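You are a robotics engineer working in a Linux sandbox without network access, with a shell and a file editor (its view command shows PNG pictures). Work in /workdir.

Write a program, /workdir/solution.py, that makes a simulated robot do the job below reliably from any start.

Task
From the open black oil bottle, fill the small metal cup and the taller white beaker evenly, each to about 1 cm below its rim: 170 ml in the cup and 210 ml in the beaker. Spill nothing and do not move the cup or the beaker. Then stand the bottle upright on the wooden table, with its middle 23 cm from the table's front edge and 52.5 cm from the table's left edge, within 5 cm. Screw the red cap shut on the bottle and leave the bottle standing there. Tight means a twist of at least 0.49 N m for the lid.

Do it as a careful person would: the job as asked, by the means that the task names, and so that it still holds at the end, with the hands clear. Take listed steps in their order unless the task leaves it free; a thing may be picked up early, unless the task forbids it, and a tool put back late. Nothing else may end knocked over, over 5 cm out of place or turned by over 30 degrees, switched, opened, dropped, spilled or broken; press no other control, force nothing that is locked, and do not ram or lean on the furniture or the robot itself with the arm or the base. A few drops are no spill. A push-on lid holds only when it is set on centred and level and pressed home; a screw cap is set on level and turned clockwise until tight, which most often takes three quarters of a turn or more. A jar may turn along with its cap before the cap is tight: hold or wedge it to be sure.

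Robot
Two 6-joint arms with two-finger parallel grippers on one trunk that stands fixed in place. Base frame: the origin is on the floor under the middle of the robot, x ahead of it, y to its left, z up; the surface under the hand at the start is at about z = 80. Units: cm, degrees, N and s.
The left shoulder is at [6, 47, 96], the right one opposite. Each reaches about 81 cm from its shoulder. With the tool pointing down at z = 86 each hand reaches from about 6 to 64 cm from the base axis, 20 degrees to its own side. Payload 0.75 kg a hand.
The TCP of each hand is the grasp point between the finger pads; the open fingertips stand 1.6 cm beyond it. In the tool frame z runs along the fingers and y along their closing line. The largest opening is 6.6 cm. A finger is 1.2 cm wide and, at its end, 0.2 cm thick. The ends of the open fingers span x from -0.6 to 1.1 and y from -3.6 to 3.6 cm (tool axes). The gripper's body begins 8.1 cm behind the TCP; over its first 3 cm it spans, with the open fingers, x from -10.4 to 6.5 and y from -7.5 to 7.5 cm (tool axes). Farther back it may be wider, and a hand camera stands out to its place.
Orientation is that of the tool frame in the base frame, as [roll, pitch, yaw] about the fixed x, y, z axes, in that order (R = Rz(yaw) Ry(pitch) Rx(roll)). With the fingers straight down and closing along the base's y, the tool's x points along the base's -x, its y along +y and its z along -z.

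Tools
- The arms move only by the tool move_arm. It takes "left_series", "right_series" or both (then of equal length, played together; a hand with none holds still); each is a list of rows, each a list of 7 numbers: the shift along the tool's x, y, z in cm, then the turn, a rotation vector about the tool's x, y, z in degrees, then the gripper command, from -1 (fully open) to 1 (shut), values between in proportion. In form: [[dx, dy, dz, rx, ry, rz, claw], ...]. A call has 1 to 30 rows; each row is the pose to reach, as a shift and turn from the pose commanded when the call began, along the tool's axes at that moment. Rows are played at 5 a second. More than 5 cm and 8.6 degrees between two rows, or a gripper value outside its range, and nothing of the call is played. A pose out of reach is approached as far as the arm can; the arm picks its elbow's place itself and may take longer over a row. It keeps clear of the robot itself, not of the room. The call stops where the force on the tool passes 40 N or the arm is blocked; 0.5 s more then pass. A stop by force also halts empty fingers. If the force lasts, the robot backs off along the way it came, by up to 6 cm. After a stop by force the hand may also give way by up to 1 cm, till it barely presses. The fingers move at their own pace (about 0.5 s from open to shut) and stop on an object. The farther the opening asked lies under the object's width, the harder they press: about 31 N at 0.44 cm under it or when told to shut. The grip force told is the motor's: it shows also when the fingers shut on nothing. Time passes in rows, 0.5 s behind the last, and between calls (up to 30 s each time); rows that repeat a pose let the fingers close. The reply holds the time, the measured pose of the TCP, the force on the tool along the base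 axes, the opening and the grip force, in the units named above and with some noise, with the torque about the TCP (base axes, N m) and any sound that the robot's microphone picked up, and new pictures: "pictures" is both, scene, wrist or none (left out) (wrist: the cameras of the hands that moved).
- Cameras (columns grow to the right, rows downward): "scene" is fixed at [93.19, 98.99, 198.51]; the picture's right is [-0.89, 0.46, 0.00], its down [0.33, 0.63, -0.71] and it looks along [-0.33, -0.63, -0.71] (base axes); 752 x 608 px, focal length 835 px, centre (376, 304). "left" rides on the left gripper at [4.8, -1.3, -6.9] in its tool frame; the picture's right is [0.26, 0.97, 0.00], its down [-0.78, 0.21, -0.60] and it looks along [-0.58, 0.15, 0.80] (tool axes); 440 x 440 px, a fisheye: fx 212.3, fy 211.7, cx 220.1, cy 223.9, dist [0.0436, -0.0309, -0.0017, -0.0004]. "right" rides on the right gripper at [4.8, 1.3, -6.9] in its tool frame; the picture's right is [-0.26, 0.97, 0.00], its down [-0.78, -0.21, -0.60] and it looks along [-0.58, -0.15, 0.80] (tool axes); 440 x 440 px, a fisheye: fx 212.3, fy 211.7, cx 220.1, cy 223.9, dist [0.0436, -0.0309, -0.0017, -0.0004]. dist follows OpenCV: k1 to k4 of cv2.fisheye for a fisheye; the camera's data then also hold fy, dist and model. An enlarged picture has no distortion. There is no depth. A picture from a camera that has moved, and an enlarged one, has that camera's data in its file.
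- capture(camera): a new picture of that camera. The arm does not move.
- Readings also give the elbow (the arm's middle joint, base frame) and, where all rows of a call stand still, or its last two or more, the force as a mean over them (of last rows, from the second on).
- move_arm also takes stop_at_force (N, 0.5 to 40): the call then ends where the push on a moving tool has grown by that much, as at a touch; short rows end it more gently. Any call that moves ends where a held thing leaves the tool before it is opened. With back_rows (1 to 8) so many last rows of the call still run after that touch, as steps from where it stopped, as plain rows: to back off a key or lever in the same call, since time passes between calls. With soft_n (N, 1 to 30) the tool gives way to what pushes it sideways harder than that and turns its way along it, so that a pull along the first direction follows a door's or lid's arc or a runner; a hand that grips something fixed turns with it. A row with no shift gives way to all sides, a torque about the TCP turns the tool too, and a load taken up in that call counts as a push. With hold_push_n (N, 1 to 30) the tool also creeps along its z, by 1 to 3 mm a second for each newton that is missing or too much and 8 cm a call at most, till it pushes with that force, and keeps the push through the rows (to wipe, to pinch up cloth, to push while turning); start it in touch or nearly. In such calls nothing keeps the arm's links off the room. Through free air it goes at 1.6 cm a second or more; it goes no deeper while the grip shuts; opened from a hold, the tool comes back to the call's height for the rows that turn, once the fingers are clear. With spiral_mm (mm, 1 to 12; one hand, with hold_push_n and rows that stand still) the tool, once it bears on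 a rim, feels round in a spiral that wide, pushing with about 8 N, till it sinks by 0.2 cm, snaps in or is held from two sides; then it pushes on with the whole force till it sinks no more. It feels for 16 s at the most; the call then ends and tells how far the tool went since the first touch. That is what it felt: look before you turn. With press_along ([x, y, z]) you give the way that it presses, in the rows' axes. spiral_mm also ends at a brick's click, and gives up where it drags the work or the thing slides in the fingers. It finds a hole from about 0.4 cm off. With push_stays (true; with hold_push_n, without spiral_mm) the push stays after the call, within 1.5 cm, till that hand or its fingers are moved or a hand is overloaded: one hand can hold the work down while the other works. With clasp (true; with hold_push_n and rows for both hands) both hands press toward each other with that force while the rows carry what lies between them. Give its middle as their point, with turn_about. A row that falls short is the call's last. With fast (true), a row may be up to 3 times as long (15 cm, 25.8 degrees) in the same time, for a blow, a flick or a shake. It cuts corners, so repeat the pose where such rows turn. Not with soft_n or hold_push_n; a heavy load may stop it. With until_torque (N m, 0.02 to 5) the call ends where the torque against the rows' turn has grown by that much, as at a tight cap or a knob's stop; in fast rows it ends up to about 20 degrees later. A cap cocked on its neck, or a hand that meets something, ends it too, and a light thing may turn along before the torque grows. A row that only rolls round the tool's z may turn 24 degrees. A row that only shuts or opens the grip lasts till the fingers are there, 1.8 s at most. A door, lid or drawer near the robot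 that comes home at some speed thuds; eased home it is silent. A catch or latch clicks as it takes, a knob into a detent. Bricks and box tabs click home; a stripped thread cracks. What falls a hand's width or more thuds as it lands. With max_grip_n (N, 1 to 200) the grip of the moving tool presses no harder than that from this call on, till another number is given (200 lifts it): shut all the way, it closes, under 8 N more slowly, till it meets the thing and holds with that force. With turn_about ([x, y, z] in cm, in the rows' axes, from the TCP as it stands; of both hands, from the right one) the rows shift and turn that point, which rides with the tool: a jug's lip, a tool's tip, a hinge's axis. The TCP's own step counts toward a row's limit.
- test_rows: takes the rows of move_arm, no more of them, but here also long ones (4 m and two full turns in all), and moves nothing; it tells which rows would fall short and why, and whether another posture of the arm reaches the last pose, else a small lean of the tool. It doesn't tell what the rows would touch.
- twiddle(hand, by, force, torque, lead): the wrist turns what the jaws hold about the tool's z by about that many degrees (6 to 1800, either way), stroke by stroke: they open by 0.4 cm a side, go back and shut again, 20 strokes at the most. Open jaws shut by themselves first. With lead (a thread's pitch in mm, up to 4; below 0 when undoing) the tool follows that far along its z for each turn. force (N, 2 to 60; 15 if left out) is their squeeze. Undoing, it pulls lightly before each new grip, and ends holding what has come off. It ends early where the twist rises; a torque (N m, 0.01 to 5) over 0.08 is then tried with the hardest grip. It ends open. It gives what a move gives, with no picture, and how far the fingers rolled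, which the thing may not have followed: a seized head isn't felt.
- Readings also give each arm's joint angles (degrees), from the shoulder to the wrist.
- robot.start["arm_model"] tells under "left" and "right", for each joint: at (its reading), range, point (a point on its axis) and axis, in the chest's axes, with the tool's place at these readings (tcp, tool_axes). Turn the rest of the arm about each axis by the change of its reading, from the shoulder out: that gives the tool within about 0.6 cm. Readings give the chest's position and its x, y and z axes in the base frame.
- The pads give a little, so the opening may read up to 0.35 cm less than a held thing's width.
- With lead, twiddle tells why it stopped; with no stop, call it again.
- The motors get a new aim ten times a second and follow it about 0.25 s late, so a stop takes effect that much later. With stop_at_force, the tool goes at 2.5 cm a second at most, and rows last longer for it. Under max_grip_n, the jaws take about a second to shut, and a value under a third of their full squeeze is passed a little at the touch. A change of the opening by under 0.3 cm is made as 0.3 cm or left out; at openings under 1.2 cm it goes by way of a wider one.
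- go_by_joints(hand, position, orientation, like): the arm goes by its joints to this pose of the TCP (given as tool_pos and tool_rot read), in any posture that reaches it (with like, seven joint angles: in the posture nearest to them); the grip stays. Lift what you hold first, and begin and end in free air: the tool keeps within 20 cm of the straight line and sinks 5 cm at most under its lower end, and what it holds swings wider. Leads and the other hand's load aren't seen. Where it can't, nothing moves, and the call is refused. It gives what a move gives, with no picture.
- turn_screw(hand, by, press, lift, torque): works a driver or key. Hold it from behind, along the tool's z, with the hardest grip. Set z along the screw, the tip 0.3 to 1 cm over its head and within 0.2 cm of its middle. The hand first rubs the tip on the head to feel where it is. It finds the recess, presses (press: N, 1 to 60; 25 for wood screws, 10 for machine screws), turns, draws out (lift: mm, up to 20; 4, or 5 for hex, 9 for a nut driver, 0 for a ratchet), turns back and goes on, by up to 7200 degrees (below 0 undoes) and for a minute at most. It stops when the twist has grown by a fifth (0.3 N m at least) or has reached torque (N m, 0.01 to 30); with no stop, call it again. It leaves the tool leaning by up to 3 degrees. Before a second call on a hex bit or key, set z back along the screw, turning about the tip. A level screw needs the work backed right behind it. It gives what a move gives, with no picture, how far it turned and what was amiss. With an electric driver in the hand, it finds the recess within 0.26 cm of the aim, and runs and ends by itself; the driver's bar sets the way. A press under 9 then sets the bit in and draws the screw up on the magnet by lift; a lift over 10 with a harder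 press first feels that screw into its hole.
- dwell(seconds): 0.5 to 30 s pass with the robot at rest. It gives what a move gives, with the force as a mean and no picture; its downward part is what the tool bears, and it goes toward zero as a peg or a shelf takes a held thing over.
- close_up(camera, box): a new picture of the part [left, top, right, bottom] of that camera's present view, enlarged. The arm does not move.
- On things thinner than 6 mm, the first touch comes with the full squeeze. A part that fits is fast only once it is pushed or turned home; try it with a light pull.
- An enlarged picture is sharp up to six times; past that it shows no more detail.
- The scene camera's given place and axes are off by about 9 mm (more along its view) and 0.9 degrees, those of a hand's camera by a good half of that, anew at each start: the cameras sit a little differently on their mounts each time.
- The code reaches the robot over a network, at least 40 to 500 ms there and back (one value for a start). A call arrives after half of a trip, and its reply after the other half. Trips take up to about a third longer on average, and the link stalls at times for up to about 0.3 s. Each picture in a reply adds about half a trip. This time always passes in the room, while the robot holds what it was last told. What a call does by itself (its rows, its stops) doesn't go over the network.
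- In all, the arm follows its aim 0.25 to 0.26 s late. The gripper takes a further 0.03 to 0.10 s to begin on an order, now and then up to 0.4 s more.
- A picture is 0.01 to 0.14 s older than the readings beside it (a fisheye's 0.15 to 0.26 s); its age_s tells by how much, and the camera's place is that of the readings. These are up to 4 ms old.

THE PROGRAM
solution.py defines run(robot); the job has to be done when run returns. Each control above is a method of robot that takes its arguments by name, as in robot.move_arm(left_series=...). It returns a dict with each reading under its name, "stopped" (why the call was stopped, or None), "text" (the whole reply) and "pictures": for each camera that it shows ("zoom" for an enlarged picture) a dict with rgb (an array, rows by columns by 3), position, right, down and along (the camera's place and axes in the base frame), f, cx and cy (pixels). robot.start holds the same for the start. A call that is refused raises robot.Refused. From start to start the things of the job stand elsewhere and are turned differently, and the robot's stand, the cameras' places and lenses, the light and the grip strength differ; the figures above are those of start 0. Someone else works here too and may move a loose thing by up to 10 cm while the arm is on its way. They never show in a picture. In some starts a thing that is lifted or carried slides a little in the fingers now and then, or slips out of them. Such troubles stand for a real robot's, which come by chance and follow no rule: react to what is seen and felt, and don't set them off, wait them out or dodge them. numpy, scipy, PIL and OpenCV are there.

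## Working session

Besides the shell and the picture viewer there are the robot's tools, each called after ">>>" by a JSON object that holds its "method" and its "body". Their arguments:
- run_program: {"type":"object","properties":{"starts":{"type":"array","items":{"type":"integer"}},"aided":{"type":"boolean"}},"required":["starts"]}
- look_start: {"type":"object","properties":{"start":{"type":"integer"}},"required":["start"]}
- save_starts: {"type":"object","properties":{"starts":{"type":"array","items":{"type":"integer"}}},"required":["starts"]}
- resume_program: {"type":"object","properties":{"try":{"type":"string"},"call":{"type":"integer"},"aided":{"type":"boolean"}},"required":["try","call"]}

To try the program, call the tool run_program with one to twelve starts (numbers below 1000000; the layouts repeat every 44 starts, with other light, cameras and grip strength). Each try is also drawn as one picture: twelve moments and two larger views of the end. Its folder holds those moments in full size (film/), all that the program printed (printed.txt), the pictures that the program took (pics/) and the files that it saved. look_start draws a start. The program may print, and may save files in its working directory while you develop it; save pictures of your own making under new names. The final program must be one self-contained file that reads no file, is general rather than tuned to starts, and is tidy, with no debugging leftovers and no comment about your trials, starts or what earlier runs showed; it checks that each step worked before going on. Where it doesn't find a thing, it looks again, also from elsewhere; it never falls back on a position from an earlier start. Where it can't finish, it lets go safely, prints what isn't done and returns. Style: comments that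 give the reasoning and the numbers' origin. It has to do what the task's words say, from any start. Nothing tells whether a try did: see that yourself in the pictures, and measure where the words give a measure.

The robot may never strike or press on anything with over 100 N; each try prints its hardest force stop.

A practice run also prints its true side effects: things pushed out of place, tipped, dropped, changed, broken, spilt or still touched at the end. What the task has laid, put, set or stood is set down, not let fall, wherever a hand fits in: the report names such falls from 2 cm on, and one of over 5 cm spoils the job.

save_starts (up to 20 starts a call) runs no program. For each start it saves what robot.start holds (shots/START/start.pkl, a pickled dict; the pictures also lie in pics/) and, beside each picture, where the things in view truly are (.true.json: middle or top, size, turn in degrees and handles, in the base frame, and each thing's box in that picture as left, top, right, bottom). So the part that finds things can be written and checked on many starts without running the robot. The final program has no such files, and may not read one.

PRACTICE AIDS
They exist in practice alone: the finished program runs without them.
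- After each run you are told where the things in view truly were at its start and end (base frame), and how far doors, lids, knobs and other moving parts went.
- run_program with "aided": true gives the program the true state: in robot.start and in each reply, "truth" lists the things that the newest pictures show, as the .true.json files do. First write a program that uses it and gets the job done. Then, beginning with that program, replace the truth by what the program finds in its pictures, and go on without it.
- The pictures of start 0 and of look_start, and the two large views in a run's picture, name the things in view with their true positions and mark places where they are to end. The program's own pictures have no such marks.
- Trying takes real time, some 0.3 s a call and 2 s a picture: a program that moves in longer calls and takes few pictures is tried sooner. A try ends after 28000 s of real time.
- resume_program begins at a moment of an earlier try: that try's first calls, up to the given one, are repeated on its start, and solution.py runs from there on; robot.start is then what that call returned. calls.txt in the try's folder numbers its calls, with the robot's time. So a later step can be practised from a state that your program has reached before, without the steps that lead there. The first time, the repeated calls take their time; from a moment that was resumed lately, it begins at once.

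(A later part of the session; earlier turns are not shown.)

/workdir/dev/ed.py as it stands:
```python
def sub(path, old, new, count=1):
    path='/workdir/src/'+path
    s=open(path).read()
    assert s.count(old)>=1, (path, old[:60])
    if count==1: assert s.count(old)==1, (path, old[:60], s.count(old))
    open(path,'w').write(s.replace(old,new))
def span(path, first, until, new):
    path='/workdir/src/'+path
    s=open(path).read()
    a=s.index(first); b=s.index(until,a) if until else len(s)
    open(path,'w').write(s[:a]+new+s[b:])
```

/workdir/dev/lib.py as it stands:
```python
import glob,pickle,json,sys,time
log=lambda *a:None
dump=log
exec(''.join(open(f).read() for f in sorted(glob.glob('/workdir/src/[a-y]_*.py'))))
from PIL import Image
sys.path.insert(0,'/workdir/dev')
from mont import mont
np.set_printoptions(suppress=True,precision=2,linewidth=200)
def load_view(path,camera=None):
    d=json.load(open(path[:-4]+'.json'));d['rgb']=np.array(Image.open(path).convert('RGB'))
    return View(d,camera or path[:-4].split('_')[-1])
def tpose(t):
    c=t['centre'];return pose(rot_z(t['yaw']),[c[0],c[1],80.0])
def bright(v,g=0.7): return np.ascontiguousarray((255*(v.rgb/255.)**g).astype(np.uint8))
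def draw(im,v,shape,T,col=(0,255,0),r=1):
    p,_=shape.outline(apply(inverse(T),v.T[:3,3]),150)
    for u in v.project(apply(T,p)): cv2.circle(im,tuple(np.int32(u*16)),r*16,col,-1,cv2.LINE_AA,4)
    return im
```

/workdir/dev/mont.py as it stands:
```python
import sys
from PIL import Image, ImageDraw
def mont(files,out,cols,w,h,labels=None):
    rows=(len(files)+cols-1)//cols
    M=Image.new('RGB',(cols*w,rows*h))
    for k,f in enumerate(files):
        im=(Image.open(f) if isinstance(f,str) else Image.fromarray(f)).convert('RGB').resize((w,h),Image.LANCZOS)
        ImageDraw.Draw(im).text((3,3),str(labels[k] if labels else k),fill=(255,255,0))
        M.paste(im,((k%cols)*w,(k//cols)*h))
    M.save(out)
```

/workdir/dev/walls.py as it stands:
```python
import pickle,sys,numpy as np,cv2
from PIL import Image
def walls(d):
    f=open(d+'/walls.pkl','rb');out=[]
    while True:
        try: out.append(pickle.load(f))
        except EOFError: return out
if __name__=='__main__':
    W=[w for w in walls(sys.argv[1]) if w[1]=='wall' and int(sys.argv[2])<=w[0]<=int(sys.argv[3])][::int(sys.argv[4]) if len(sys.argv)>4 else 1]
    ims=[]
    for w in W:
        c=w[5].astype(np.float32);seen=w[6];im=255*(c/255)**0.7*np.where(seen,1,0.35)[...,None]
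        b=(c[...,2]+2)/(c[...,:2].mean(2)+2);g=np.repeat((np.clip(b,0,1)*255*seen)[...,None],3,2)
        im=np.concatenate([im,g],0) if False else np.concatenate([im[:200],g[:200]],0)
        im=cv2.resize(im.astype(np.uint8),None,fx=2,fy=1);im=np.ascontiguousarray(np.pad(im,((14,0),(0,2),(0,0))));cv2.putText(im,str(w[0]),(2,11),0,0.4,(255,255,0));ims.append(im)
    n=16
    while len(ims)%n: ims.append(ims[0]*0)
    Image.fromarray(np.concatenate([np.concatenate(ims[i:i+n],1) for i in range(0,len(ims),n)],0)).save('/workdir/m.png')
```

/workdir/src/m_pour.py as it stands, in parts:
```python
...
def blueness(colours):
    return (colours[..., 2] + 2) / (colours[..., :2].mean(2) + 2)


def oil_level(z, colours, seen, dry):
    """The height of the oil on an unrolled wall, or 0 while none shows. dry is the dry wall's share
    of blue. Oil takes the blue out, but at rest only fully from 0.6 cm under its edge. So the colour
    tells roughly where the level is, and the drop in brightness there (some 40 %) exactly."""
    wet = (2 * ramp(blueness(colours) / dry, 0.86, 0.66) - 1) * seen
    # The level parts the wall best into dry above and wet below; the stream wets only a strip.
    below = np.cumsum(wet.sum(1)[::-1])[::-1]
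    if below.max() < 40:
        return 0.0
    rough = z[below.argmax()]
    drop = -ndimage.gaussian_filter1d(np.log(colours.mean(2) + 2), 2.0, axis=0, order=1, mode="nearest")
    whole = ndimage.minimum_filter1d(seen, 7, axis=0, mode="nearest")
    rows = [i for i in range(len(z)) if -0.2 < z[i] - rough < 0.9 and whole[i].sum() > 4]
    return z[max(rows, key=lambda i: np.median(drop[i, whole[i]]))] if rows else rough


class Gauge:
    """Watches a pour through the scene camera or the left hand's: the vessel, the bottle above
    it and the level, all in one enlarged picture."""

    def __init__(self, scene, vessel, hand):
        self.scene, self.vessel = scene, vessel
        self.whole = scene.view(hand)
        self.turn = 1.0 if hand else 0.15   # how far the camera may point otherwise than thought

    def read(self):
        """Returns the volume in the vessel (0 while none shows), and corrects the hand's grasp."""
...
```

View /workdir/m.png

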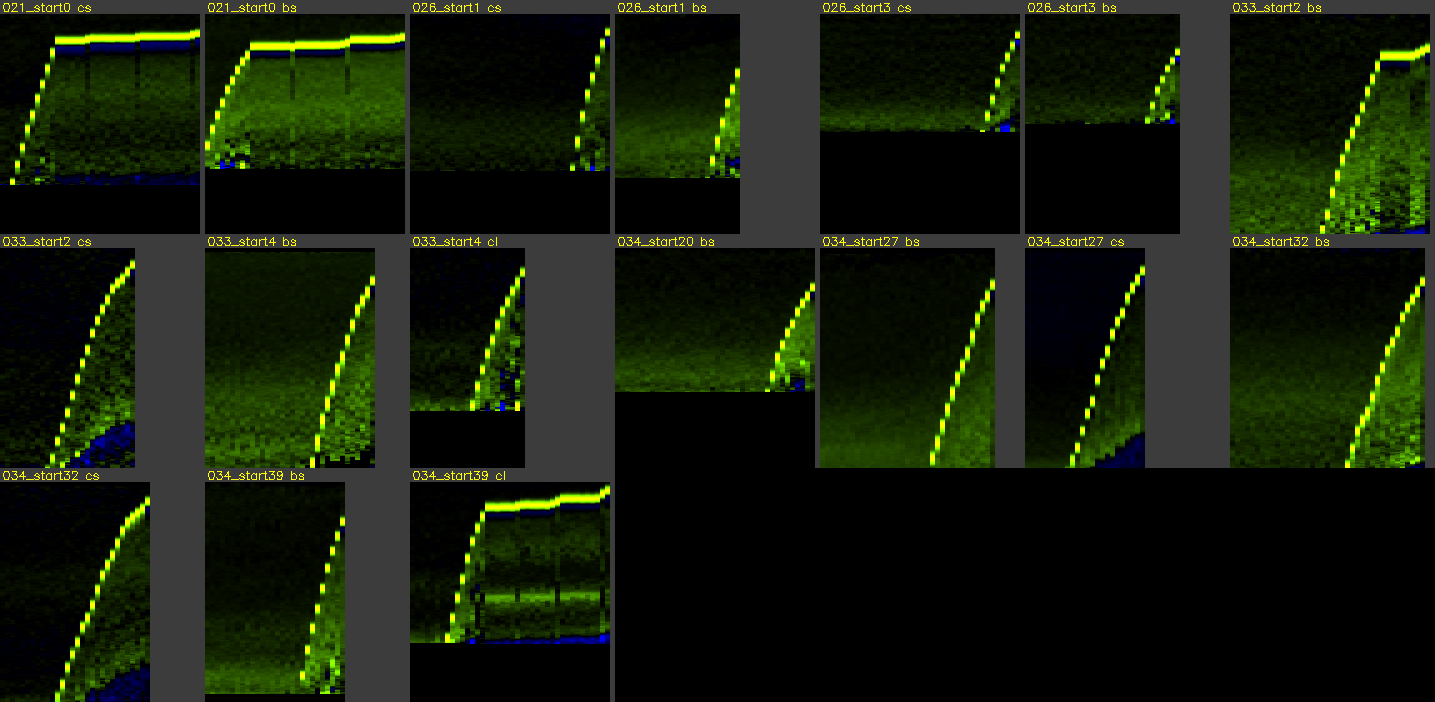

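```bash
cd /workdir && python3 - <<'EOF'
import sys; sys.path.insert(0,'/workdir/dev')
from ed import *
span('m_pour.py','def oil_level(','class Gauge','''def oil_level(z, colours, seen, dry):
    """The height of the oil on an unrolled wall, or 0 while none shows. dry is the dry wall's share
    of blue. At the oil's edge the brightness drops by 5 % or more from row to row, elsewhere on the
    wall by 2 % at most; and below the edge the oil takes out the blue, except where it mirrors a lamp."""
    wet = (blueness(colours) < 0.85 * dry) & seen
    drop = -ndimage.gaussian_filter1d(np.log(colours.mean(2) + 2), 2.0, axis=0, order=1, mode="nearest")
    whole = ndimage.minimum_filter1d(seen, 7, axis=0, mode="nearest")
    step = np.array([np.median(row[ok]) if ok.sum() > 4 else 0.0 for row, ok in zip(drop, whole)])
    for i in np.flatnonzero((step > 0.028) & (step == ndimage.maximum_filter1d(step, 15))):
        if wet[i:i + 50].sum() > 0.25 * seen[i:i + 50].sum():
            DBG['step'] = step[i], step[:max(1, i - 12)].max(), wet[i:i + 50].sum() / seen[i:i + 50].sum()  #DBG
            return z[i]
    DBG['step'] = 0, step.max(), 0  #DBG
    # Without a clear edge, the level is what parts the wall best into dry above and wet below.
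    below = np.cumsum((2 * wet.sum(1) - seen.sum(1))[::-1])[::-1]
    return z[below.argmax()] if below.max() > 100 else 0.0


''')
EOF
cat > dev/t_level.py <<'EOF'
exec(open('/workdir/dev/lib.py').read())
from walls import walls
DBG={}
H={'cup':7.5,'beaker':9.0}
for d in sys.argv[1:]:
    dry={};out={}
    for k,_,name,cam,z,c,seen in [w for w in walls(d) if w[1]=='wall']:
        c=c.astype(np.float32)
        dr=dry.setdefault((name,cam),np.median(blueness(c)[:20][seen[:20]]) if not any(n==name for n,_ in dry) else 0.8)
        l=oil_level(z,c,seen,dr)
        out.setdefault(name,[]).append((H[name]-l if l else 0,*DBG['step']))
    for n,o in out.items():
        o=np.array(o);w=o[o[:,1]>0];lv=o[o[:,0]>0,0]
        print(d[5:],n[0],'min step %.3f above %.3f dry %.3f wet %.2f'%(w[:,1].min(),w[:,2].max(),o[o[:,1]==0,2].max(initial=0),w[:,3].min()) if len(w) else '', 'fallback',int(((o[:,0]>0)&(o[:,1]==0)).sum()),'worst fall %.2f'%np.diff(lv).max(initial=0),lv[:2],lv[-3:])
EOF
python3 dev/t_level.py runs/021_start0 runs/026_start1 runs/026_start3 runs/032_start2 runs/033_start2 runs/033_start4 runs/034_start20 runs/034_start27 runs/034_start32 runs/034_start39
```

```text
021_start0 c min step 0.068 above 0.005 dry 0.008 wet 0.76 fallback 0 worst fall 0.00 [5.21 4.7 ] [0.86 0.8  0.77]
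021_start0 b min step 0.079 above 0.008 dry 0.012 wet 0.79 fallback 0 worst fall 0.00 [4.7  4.13] [0.89 0.86 0.74]
026_start1 c min step 0.048 above 0.004 dry 0.007 wet 0.74 fallback 0 worst fall 0.00 [4.82 3.98] [1.55 1.07 0.74]
026_start1 b min step 0.074 above 0.010 dry 0.022 wet 0.80 fallback 0 worst fall 0.00 [4.58 3.98] [1.97 1.7  1.43]
026_start3 c min step 0.057 above 0.007 dry 0.011 wet 0.80 fallback 0 worst fall 0.00 [3.71 3.2 ] [1.13 0.83 0.83]
026_start3 b min step 0.041 above 0.005 dry 0.015 wet 0.81 fallback 0 worst fall 0.00 [3.38 2.93] [1.82 1.58 1.34]
032_start2 b min step 0.071 above 0.014 dry 0.021 wet 0.76 fallback 0 worst fall 0.00 [7.4  7.07] [1.64 1.37 1.37]
032_start2 c min step 0.047 above 0.003 dry 0.007 wet 0.76 fallback 0 worst fall 0.00 [6.62 6.23] [1.1  0.83 0.83]
033_start2 b min step 0.065 above 0.012 dry 0.020 wet 0.76 fallback 0 worst fall 0.03 [7.07 6.65] [1.31 1.22 1.22]
033_start2 c min step 0.039 above 0.004 dry 0.006 wet 0.76 fallback 0 worst fall 0.00 [6.83 6.5 ] [0.89 0.71 0.71]
033_start4 b min step 0.079 above 0.010 dry 0.018 wet 0.73 fallback 0 worst fall 0.00 [6.65 5.96] [1.49 1.19 1.16]
033_start4 c min step 0.057 above 0.006 dry 0.016 wet 0.55 fallback 0 worst fall 0.00 [4.94 4.34] [1.22 0.92 0.92]
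034_start20 b min step 0.045 above 0.011 dry 0.014 wet 0.79 fallback 0 worst fall 0.00 [4.49 4.04] [1.61 1.37 1.37]
034_start20 c  fallback 0 worst fall 0.00 [] []
034_start27 b min step 0.058 above 0.010 dry 0.019 wet 0.69 fallback 0 worst fall 0.00 [8.24 7.7 ] [1.64 1.28 1.28]
034_start27 c min step 0.050 above 0.003 dry 0.024 wet 0.65 fallback 0 worst fall 0.00 [6.53 6.17] [1.13 0.86 0.86]
034_start32 b min step 0.061 above 0.010 dry 0.020 wet 0.75 fallback 0 worst fall 0.03 [7.55 7.22] [1.49 1.19 1.22]
034_start32 c min step 0.043 above 0.003 dry 0.005 wet 0.67 fallback 0 worst fall 0.00 [6.62 6.26] [0.98 0.77 0.77]
034_start39 b min step 0.060 above 0.006 dry 0.015 wet 0.77 fallback 0 worst fall 0.00 [5.99 5.24] [1.76 1.37 1.37]
034_start39 c min step 0.058 above 0.003 dry 0.017 wet 0.38 fallback 0 worst fall 0.03 [4.88 4.25] [0.53 0.44 0.44]
```

```bash
cd /workdir && for s in 32 27; do cut -c1-220 runs/034_start$s/log.txt | sed -n '6,$p' | grep -v "travel\| at \| shut " | sed 's/(the readings are from after the stop); the commanded pose is now the measured one//; s/the force on the tool passed its limit at//' | awk '!/  tilt/ || NR%8==0'; echo; done
```

```text
[15 2] holds {(10.0, 11.0): -0.24, (0.0, 12.5): -0.15, (20.0, 12.5): -9.0} [(0.83, (0.0, 12.5)), (0.84, (10.0, 11.0))]
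[27 33] sight bottle 0.82 0.7 [0.43 0.08] 0.3
[34 48] lifted r tcp [43.45 -7.79 94.36] op 5.74 32.9 [44.6, -8.5, 92.6] 35.0 1 True 
[35 48] pours beaker [(1.27, 90, 1, 0.93, 2.5, 0.0), (1.27, 105, 1, 0.73, 2.5, 0.0), (1.26, 75, 1, 0.93, 2.5, 0.0), (1.19, 75, 1, 0.93, 2.5, 0.0)]
[46 62] track 0.83 0.53 [-0.3  0.1 -0.5  0.2]
[53 73]   tilt 80.88/80.74 V 0 Q 0.0 v 0.99 1.00 b 0.94 0.54 [-0.2 -0.  -0.5  0.2] depth 9.00 [-0.7  0.   2.6] 81
[69 87]   tilt 83.66/83.25 V 0 Q 0.0 v 0.99 1.00 b 0.96 0.53 [-0.2 -0.  -0.5  0.3] depth 9.00 [-0.7 -0.   2.6] 83
[85 101]   tilt 86.50/86.76 V 0 Q 0.0 v 0.95 1.00 b 0.94 0.52 [-0.2 -0.  -0.5  0.2] depth 9.00 [-0.7 -0.   2.5] 87
[101 115]   tilt 88.94/88.77 V 90 Q 6.5 v 0.95 1.00 b 0.94 0.52 [-0.2 -0.  -0.5  0.1] depth 5.33 [-0.6  0.   2.5] 89
[117 129]   tilt 91.12/91.18 V 179 Q 6.4 v 0.95 1.00 b 0.95 0.51 [-0.2 -0.  -0.5  0.2] depth 2.27 [-0.7 -0.   2.7] 91
[126 140] settled beaker 212.0 v 0.99 1.00 b 0.96 0.53 [-0.2 -0.  -0.5  0.2] depth 1.19
[129 150] saved first 129
[130 150] pours cup [(-0.44, 330, -1, 0.53, 5.0, 0.47), (-0.61, 300, -1, 0.47, 2.5, 0.53), (-0.61, 330, -1, 0.53, 5.0, 0.47), (-0.25, 315, -1, 0.4, 4.7, 0.37)]
[139 163] pours cup [(-0.33, 330, -1, 0.53, 5.0, 0.47), (-0.63, 300, -1, 0.47, 2.5, 0.53), (-0.63, 330, -1, 0.53, 5.0, 0.47), (-0.18, 315, -1, 0.4, 4.7, 0.37)]
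[146 171] track 0.94 0.95 [-0.   0.2 -0.1  0.7]
[163 191]   tilt 90.76/90.90 V 0 Q 0.0 v 0.95 0.92 b 0.96 0.45 [ 0.1  0.  -0.2 -0.3] depth 7.50 [-0.8 -0.   4.9] 91
[179 205]   tilt 93.39/93.19 V 56 Q 5.3 v 0.95 0.90 b 0.96 0.47 [ 0.1  0.  -0.2 -0.4] depth 5.00 [-0.8  0.1  4.9] 93
[195 219]   tilt 95.74/95.70 V 136 Q 5.3 v 0.97 0.89 b 0.99 0.47 [ 0.1  0.  -0.2 -0.6] depth 2.00 [-0.7  0.1  5.1] 96
[208 234] settled cup 172.4 v 0.94 0.92 b 0.97 0.45 [ 0.1  0.  -0.2 -0.4] depth 0.77
[211 244] saved second 211
[212 244] cap 55.0 [0.9, 0.9, 0.9, 0.89]
[219 253] sight cap 1.0 1.0 [0.01 0.01] 0.0
[224 264] lifted l tcp [43.4   9.66 83.94] op 3.78 33.2 [44.1, 8.2, 82.8] 90.0 1 True 
[229 278] stand [0. 0. 0.] 105.00000000000001
[233 280] track 1.00 0.83 [-0.1  0.  -0.2 -0.5]
[239 292] down 1.03 r tcp [42.52 -1.94 92.93] op 5.71 32.7 [42.9, -2.4, 91.2] 105.0 0 True 
[242 296] regrip r tcp [42.49 -1.95 93.03] op 5.71 33.6 [42.9, -2.4, 91.2] 105.0 0 False 
[243 297] saved stood 243
[243 297] stroke 13 54.67590976622171
[249 306] mouth 0.96 0.75 [-0.03 -0.09  0.37] cap 1.00 0.69 [-0.1 -0.  -0.2  0.1]
[257 317] close [-0.04 -0.09  0.13] l tcp [ 41.82  -1.4  105.29] op 3.78 33.0 [42.6, -2.5, 104.1] 172.0 1 True 
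[260 322] sunk -0.38 [0.02 0.08] l tcp [ 41.88  -1.22 105.54] op 3.78 32.7 [42.7, -2.3, 104.3] 172.0 1 True 
[263 323] mouth 1.0 1.0 [-0.05 -0.09  0.4 ] cap 1.00 0.68 [-0.1  0.  -0.2 -0.1]
[268 328] mouth 1.0 0.85 [-0.06 -0.07  0.4 ] cap 1.00 0.69 [-0.1 -0.  -0.2 -0. ]
[277 342] close [-0.1   0.01 -0.16] l tcp [ 41.75  -1.28 105.04] op 3.78 32.9 [42.6, -2.4, 103.8] 172.0 0 True 
[284 353] sunk 2.11 [ 0.17 -0.02] l tcp [ 42.02  -1.3  103.1 ] op 3.78 33.6 [42.9, -2.4, 101.9] 172.0 2 True 
[290 369] 15:-0.10/-0.17 30:-0.21/-0.09 45:-0.26/-0.09 60:-0.06/-0.04 75:-0.14/-0.08 90:-0.07/-0.18 l tcp [ 42.34  -1.05 102.94] op 3.78 33.2 [42.8, -2.4, 101.8] 82.0 0 True 
[302 396] 105:-0.01/0.0 120:0.08/-0.03 135:0.00/0.0 150:-0.01/-0.18 165:0.03/-0.19 180:0.01/-0.2 l tcp [ 42.36  -1.05 102.76] op 3.84 32.9 [42.9, -2.5, 101.7] -8.0 1 True 
[314 424] 195:-0.16/-0.06 210:-0.25/0.13 225:-0.24/-0.02 240:-0.20/-0.07 255:-0.14/-0.16 270:0.08/0.6 l tcp [ 42.48  -1.04 102.84] op 3.78 32.6 [43.0, -2.5, 101.6] -97.0 0 True 
[322 444] 285:0.48/0.72 300:0.46/0.87 315:0.64/0.81 330:0.66/1.02 l tcp [ 42.47  -1.03 103.03] op 3.78 30.7 [42.9, -2.1, 101.7] -114.0 2 True 
[330 460]    TRUTH moved lid [42.8, -2.1, 101.7] [43.1, -2.7, 101.5] -113.0 0 [array([43., -2., 93.]), array([ 39.,  51., 118.])]
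[339 474] MEASURE cup depth 0.77 V 172 (match 0.97 seen 1.00) beaker depth 1.22 V 211 (match 0.99 seen 1.00)
[339 474] END []

[14 2] holds {(10.0, 11.0): -0.05, (0.0, 12.5): 0.55, (20.0, 12.5): -1.04} []
[15 2] handover 1.02 left (30.0, 20.7) [50.82569552 -0.85649759] 45.39143666857984
[24 29] sight bottle 0.97 0.66 [-0.19  0.05] 0.3
[30 42] lifted l tcp [ 64.84   9.17 102.04] op 3.38 29.6 [66.5, 9.3, 91.5] -131.0 0 True 
[32 50] carried l tcp [ 50.32  -0.57 103.61] op 3.37 32.7 [52.7, -0.3, 91.3] -132.0 3 True 
[34 50] track 0.67 0.90 [ 0.4 -0.   1.  -0.6]
[38 58] down 0.28 l tcp [ 50.77  -0.57 103.43] op 3.37 33.5 [52.8, -0.4, 91.2] -132.0 1 True 
[48 75] holds {(10.0, 11.0): -0.08, (0.0, 12.5): 0.51, (20.0, 12.5): -1.08} [(0.78, (0.0, 12.5))]
[59 95] sight bottle 0.83 0.66 [0.08 0.06] 0.0
[66 110] lifted r tcp [51.2  -1.36 94.27] op 5.73 33.0 [52.8, -0.4, 92.4] -132.0 0 True 
[67 110] pours beaker [(1.27, 285, -1, 0.8, 2.5, 0.0), (1.27, 300, -1, 0.87, 2.5, 0.0), (1.23, 105, 1, 0.67, 2.5, 0.0), (1.23, 90, 1, 0.67, 2.5, 0.0)]
[68 114]    TEXT move_arm stopped in row 7 (right hand): the held thing left the tool; the commanded pose is now the measured one []
[69 115] SETBACK fill the right arm stopped: stopped in row 7 (right hand): the held thing left the tool; the commanded pose is now the measured one
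[71 117] SETBACK fill the bottle slipped out of the fingers
[73 117] holds {(10.0, 11.0): 0.06, (0.0, 12.5): 0.67, (20.0, 12.5): -0.88} [(0.42, (0.0, 12.5))]
[79 127] sight bottle 0.81 0.68 [0.11 0.15] 0.5
[84 140] lifted r tcp [52.67 -3.41 94.42] op 5.71 33.0 [54.2, -2.6, 92.7] -135.0 0 True 
[85 140] pours beaker [(1.27, 300, -1, 0.87, 2.5, 0.0), (1.27, 285, -1, 0.8, 2.5, 0.0), (1.24, 105, 1, 0.67, 2.5, 0.0), (1.23, 315, -1, 0.67, 2.5, 0.0)]
[94 152] track 0.88 0.67 [-0.1  0.2 -0.2 -0.1]
[105 168]   tilt 81.70/81.39 V 0 Q 0.0 v 0.98 0.90 b 0.98 0.37 [ 0.3  0.  -0.2 -0.1] depth 9.00 [-0.8 -0.   3. ] 81
[121 184]   tilt 84.88/84.98 V 0 Q 0.0 v 0.99 0.89 b 0.98 0.36 [ 0.2  0.  -0.2 -0.2] depth 9.00 [-0.7 -0.   2.5] 85
[137 200]   tilt 88.04/88.04 V 26 Q 7.0 v 0.99 0.88 b 0.97 0.35 [ 0.2  0.  -0.2 -0.2] depth 7.70 [-0.6  0.   2.5] 88
[153 216]   tilt 90.42/90.22 V 137 Q 6.1 v 0.98 0.89 b 0.97 0.36 [ 0.2  0.  -0.2 -0.2] depth 3.68 [-0.6  0.   2.6] 90
[166 232] settled beaker 209.3 v 0.97 0.89 b 0.97 0.36 [ 0.3  0.  -0.2 -0.1] depth 1.28
[169 242] saved first 169
[170 242] pours cup [(0.55, 315, -1, 0.83, 5.0, 0.13), (-0.13, 300, -1, 0.8, 3.7, 0.43)]
[179 254] track 0.93 0.68 [-0.1  0.1 -0.2 -0.2]
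[194 274]   tilt 90.99/90.92 V 0 Q 0.0 v 0.87 0.88 b 0.98 0.36 [ 0.1 -0.  -0.1 -0.6] depth 7.50 [-0.6  0.1  5.3] 91
[210 291]   tilt 93.99/94.30 V 78 Q 6.1 v 0.93 0.89 b 0.97 0.36 [ 0.1  0.  -0.1 -0.5] depth 4.13 [-0.6 -0.1  4.7] 94
[226 307]   tilt 95.82/95.80 V 162 Q 4.0 v 0.94 0.89 b 0.98 0.36 [ 0.1 -0.  -0.1 -0.5] depth 1.13 [-0.7 -0.   4.9] 96
[229 313] settled cup 169.6 v 0.93 0.90 b 1.00 0.35 [ 0.1  0.  -0.1 -0.6] depth 0.86
[232 323] saved second 232
[233 323] cap 55.0 [0.91, 0.91, 0.9, 0.89]
[240 333] sight cap 1.0 1.0 [ 0.05 -0.05] 0.0
[247 347] lifted l tcp [46.08 18.04 84.  ] op 3.77 32.9 [47.1, 18.0, 82.7] 90.0 0 True 
[252 360] stand [0. 0. 0.] 90.0
[256 364] track 0.96 0.40 [-0.2 -0.3 -0.2 -0.3]
[262 377] down 0.98 r tcp [41.67  6.5  92.84] op 5.68 31.5 [42.8, 7.5, 91.2] -91.0 0 True 
[265 381] regrip r tcp [41.66  6.5  92.89] op 5.68 32.5 [42.8, 7.5, 91.2] -91.0 0 False 
[266 382] saved stood 266
[266 382] stroke 13 54.72762789930576
[271 389] mouth 0.89 1.0 [-0.37  0.09  0.3 ] cap 1.00 0.70 [-0.1  0.  -0.3 -3.2]
[275 394] mouth 0.84 0.72 [-0.35  0.1   0.25] cap 1.00 0.70 [-0.1  0.  -0.3 -2.9]
[284 409] close [-0.07  0.08  0.04] l tcp [ 41.34   7.3  105.18] op 3.77 33.5 [42.5, 7.6, 104.0] 178.0 0 True 
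[287 414] sunk 0.56 [ 0.06 -0.02] l tcp [ 41.47   7.2  104.58] op 3.77 32.8 [42.7, 7.5, 103.4] 178.0 1 True 
[290 417] mouth 0.83 0.74 [-0.34  0.09  0.26] cap 1.00 0.70 [-0.1  0.  -0.3 -2.8]
[294 424] close [0.   0.01 0.06] l tcp [ 41.46   7.2  105.2 ] op 3.77 33.2 [42.7, 7.5, 104.0] 178.0 0 True 
[301 436] sunk 2.14 [0.11 0.01] l tcp [ 41.57   7.2  103.  ] op 3.77 32.7 [42.8, 7.5, 101.9] 177.0 1 True 
[307 452] 15:-0.11/0.26 30:-0.08/0.15 45:-0.08/0.03 60:-0.18/-0.14 75:-0.26/-0.19 90:0.07/0.23 l tcp [ 41.67   7.44 102.97] op 3.77 32.6 [42.7, 7.6, 101.8] 87.0 1 True 
[317 478] 105:-0.13/0.26 120:0.00/-0.06 135:0.02/-0.05 150:-0.01/0.03 165:0.00/0.05 180:0.03/0.18 l tcp [ 41.7    7.4  102.93] op 3.84 33.6 [42.7, 7.5, 101.7] -3.0 1 True 
[327 504] 195:0.06/-0.2 210:-0.01/0.03 225:-0.05/0.07 240:-0.04/0.07 255:0.40/0.72 270:0.56/0.76 l tcp [ 41.83   7.35 102.96] op 3.77 32.5 [42.8, 7.6, 101.6] -90.0 0 True 
[333 519] 285:0.57/0.78 300:0.43/0.37 l tcp [ 41.87   7.32 103.18] op 3.76 29.8 [42.5, 7.9, 101.6] -93.0 1 True 
[351 553] MEASURE cup depth 0.86 V 170 (match 0.98 seen 0.99) beaker depth 1.28 V 209 (match 0.98 seen 0.98)
[351 553] END []
```

```bash
cd /workdir && ls && wc -l src/*.py && cat build.sh && cat exp/common.py
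```

```text
__pycache__
build.sh
dev
exp
m.png
pics
runs
shots
solution.py
src
src_w4
start0
   115 src/a_base.py
   132 src/b_arm.py
    66 src/c_view.py
   162 src/d_shape.py
   153 src/e_fit.py
    77 src/f_things.py
   242 src/g_hand.py
   145 src/h_find.py
   205 src/i_scene.py
   138 src/j_plan.py
   270 src/k_choose.py
   307 src/l_work.py
   185 src/m_pour.py
   187 src/n_cap.py
    57 src/z_run.py
  2441 total
#!/bin/bash
# usage: build.sh main.py [modules...]  -> solution.py
cd /workdir
cat src/[a-y]_*.py "$@" > solution.py
python3 -m py_compile solution.py && wc -l solution.py
import pickle,time,base64,zlib
LOG=open('log.txt','w')
np.set_printoptions(suppress=True, linewidth=200, legacy='1.25')
DBG={}
NAMES={'bottle':'bottle','cup':'cup','beaker':'beaker','cap':'lid'}
def log(*a):
    rig=DBG.get('rig')
    print(f"[{CALLS[0]} {rig.last['time'] if rig else 0:.0f}]",*a,file=LOG,flush=True)
def truth(rig, name):
    return rig.__dict__.get('known', {}).get(name)
def tpos(rig, name):
    t = truth(rig, name)
    return None if t is None else np.array(t.get('centre', t.get('top')))
def frame_off(sc):
    tt=truth(sc.rig,'table')
    return sc.table[:3,3]-tt['top'] if tt and sc.table is not None else np.zeros(3)
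def st(h,tag,thing=None):
    rig=h.rig
    b=truth(rig,NAMES[thing.name]) if thing else {}
    log(tag,h.side[0],'tcp',h.pose[:3,3].round(2),'op',h.opening,h.reading('grasp_force'),*[v for k,v in (b or {}).items() if k not in('name','size','box','foot_top_z')], rig.last['stopped'] or '')
def report(sc):
    rig=sc.rig; off=frame_off(sc); log('off',off.round(2),'cam',sc.camera[:3,3].round(),[h.errors.round(1) for h in rig.hands])
    for t in sc.things:
        p=tpos(rig,NAMES[t.name])
        log(t.name,None if t.T is None else t.place[:2].round(2),None if p is None or t.T is None else (t.place-off-p)[:2].round(2), '' if t.round or t.T is None or p is None else round(wrap(azimuth(t.T[:3,0])-truth(rig,'bottle')['yaw'],180),1))
def lip_error(sc,pour):
    h=sc.rig.right; lip=apply(h.pose@h.grasp,[0,1.55*pour.side,NECK_TOP]); b=truth(sc.rig,'bottle')
    return f"{(rot_z(-pour.way)@(lip-pour.top)).round(1)} {b and b.get('tilt')}"
WALLS=open('walls.pkl','wb')
def dump(*a):
    pickle.dump((CALLS[0],)+tuple(x.astype(np.float16) if isinstance(x,np.ndarray) and x.dtype==np.float32 else x for x in a),WALLS);WALLS.flush()
CALLS=[0]
_call=Rig.call
def _counted(self,name,**a):
    r=_call(self,name,**a); CALLS[0]+=1
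    known=self.__dict__.setdefault('known',{})
    for t in r.get('truth') or []:
        for n in ('bottle','cup','beaker','lid','wooden table'):
            if n in t['name'] and t['name'].split()[-1]==n.split()[-1]:
                n=n.split()[-1]; old=known.get(n); known[n]=t
                sc=DBG.get('scene'); held=[NAMES[h.held.name] for h in self.hands if h.held]
                if old and 'centre' in t and n not in held and not old.get('held') and np.linalg.norm(np.subtract(t['centre'],old['centre']))>0.6: log('   TRUTH moved',n,old['centre'],t['centre'],t.get('yaw'),t.get('tilt'),[h.pose[:3,3].round() for h in self.hands])
                t['held']=n in held
    extra=[x for x in r['text'].split('\n') if x and 'joints allow' not in x and 'stops so far' not in x and x!=r.get('stopped') and not x.startswith(('left_','right_','time','chest','left joints','truth','picture','Picture'))] if name not in('capture','close_up') else []
    if extra or r.get('stopped'): log('   TEXT',name,r.get('stopped'),[e[:200] for e in extra])
    return r
Rig.call=_counted
def dbg_begin(sc):
    DBG['rig']=sc.rig;DBG['scene']=sc
def save(sc,tag,**extra):
    rig=sc.rig; rig.call('dwell',seconds=0.5)
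    light=lambda d:{k:v for k,v in d.items() if k!='pictures'}
    start=light(rig.robot.start); start['pictures']={s:{**rig.robot.start['pictures'][s],'rgb':np.zeros((8,8,3),np.uint8)} for s in('left','right')}
    d=dict(start=start,last=light(rig.last),call=CALLS[0],scene={k:v for k,v in sc.__dict__.items() if not isinstance(v,(Rig,Thing)) and k!='things'},things=[{k:t.__dict__[k] for k in('T','dry','weight','filled') if k in t.__dict__} for t in sc.things],extra=extra,known=rig.__dict__.get('known',{}),
      hands=[{k:(v.name if k=='held' and v else v) for k,v in h.__dict__.items() if k not in('rig','kin','nominal')} for h in rig.hands])
    open(f'ck_{tag}_{CALLS[0]}.txt','w').write("CHECKPOINT="+repr(base64.b64encode(zlib.compress(pickle.dumps(d))))+"\n"); log('saved',tag,CALLS[0])
def restore(robot):
    d=pickle.loads(zlib.decompress(base64.b64decode(CHECKPOINT)))
    class Old: start=d['start']
    rig=Rig(Old); rig.last=d['last']; rig.known=d['known']; CALLS[0]=d['call']
    class Proxy:
        start=d['start']
        def __getattr__(s,n): return getattr(robot,n)
    rig.robot=Proxy(); sc=Scene(rig); sc.__dict__.update(d['scene'])
    for t,T in zip(sc.things,d['things']): t.__dict__.update(T)
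    for h,s in zip(rig.hands,d['hands']):
        h.__dict__.update(s); h.kin=h.nominal.moved(h.errors[:6],h.errors[6:]); h.held=getattr(sc,s['held']) if s['held'] else None
    dbg_begin(sc)
    return sc

def measure(sc):
    out=[]
    for v in (sc.cup,sc.beaker):
        view=sc.close_view(sc.view(),v,v.T)
        cam=Node(view.T,(0,0,0,0.15,0.15,0.15)); s=Sight(view,cam,v.shape,Node(v.T),0.03); search([s],[cam],2,(9,5,5,3,3,2),300); refine([s],[cam])
        z,c,seen=far_wall(view,v); dump('wall',v.name,'scene',z,c,seen); l=oil_level(z,c,seen,v.dry.get('scene',0.8))
        out.append(f'{v.name} depth {v.shape.height-l:.2f} V {v.volume(l):.0f} (match {s.match:.2f} seen {seen[10:60].mean():.2f})')
    log('MEASURE',*out); print(*out)

MOVES=open('moves.txt','w')
def trace(h,part):
    q=h.read_joints; c=h.nominal.follow(q,part[-1:])
    print(CALLS[0],h.side[0],len(part),'q',q.round(1),'cmd-q',c and (c[0]-q).round(1),'F',h.reading('wrist_force'),'M',h.reading('torque'),'op',h.opening,'STOP' if h.rig.last['stopped'] else '',file=MOVES,flush=True)
```

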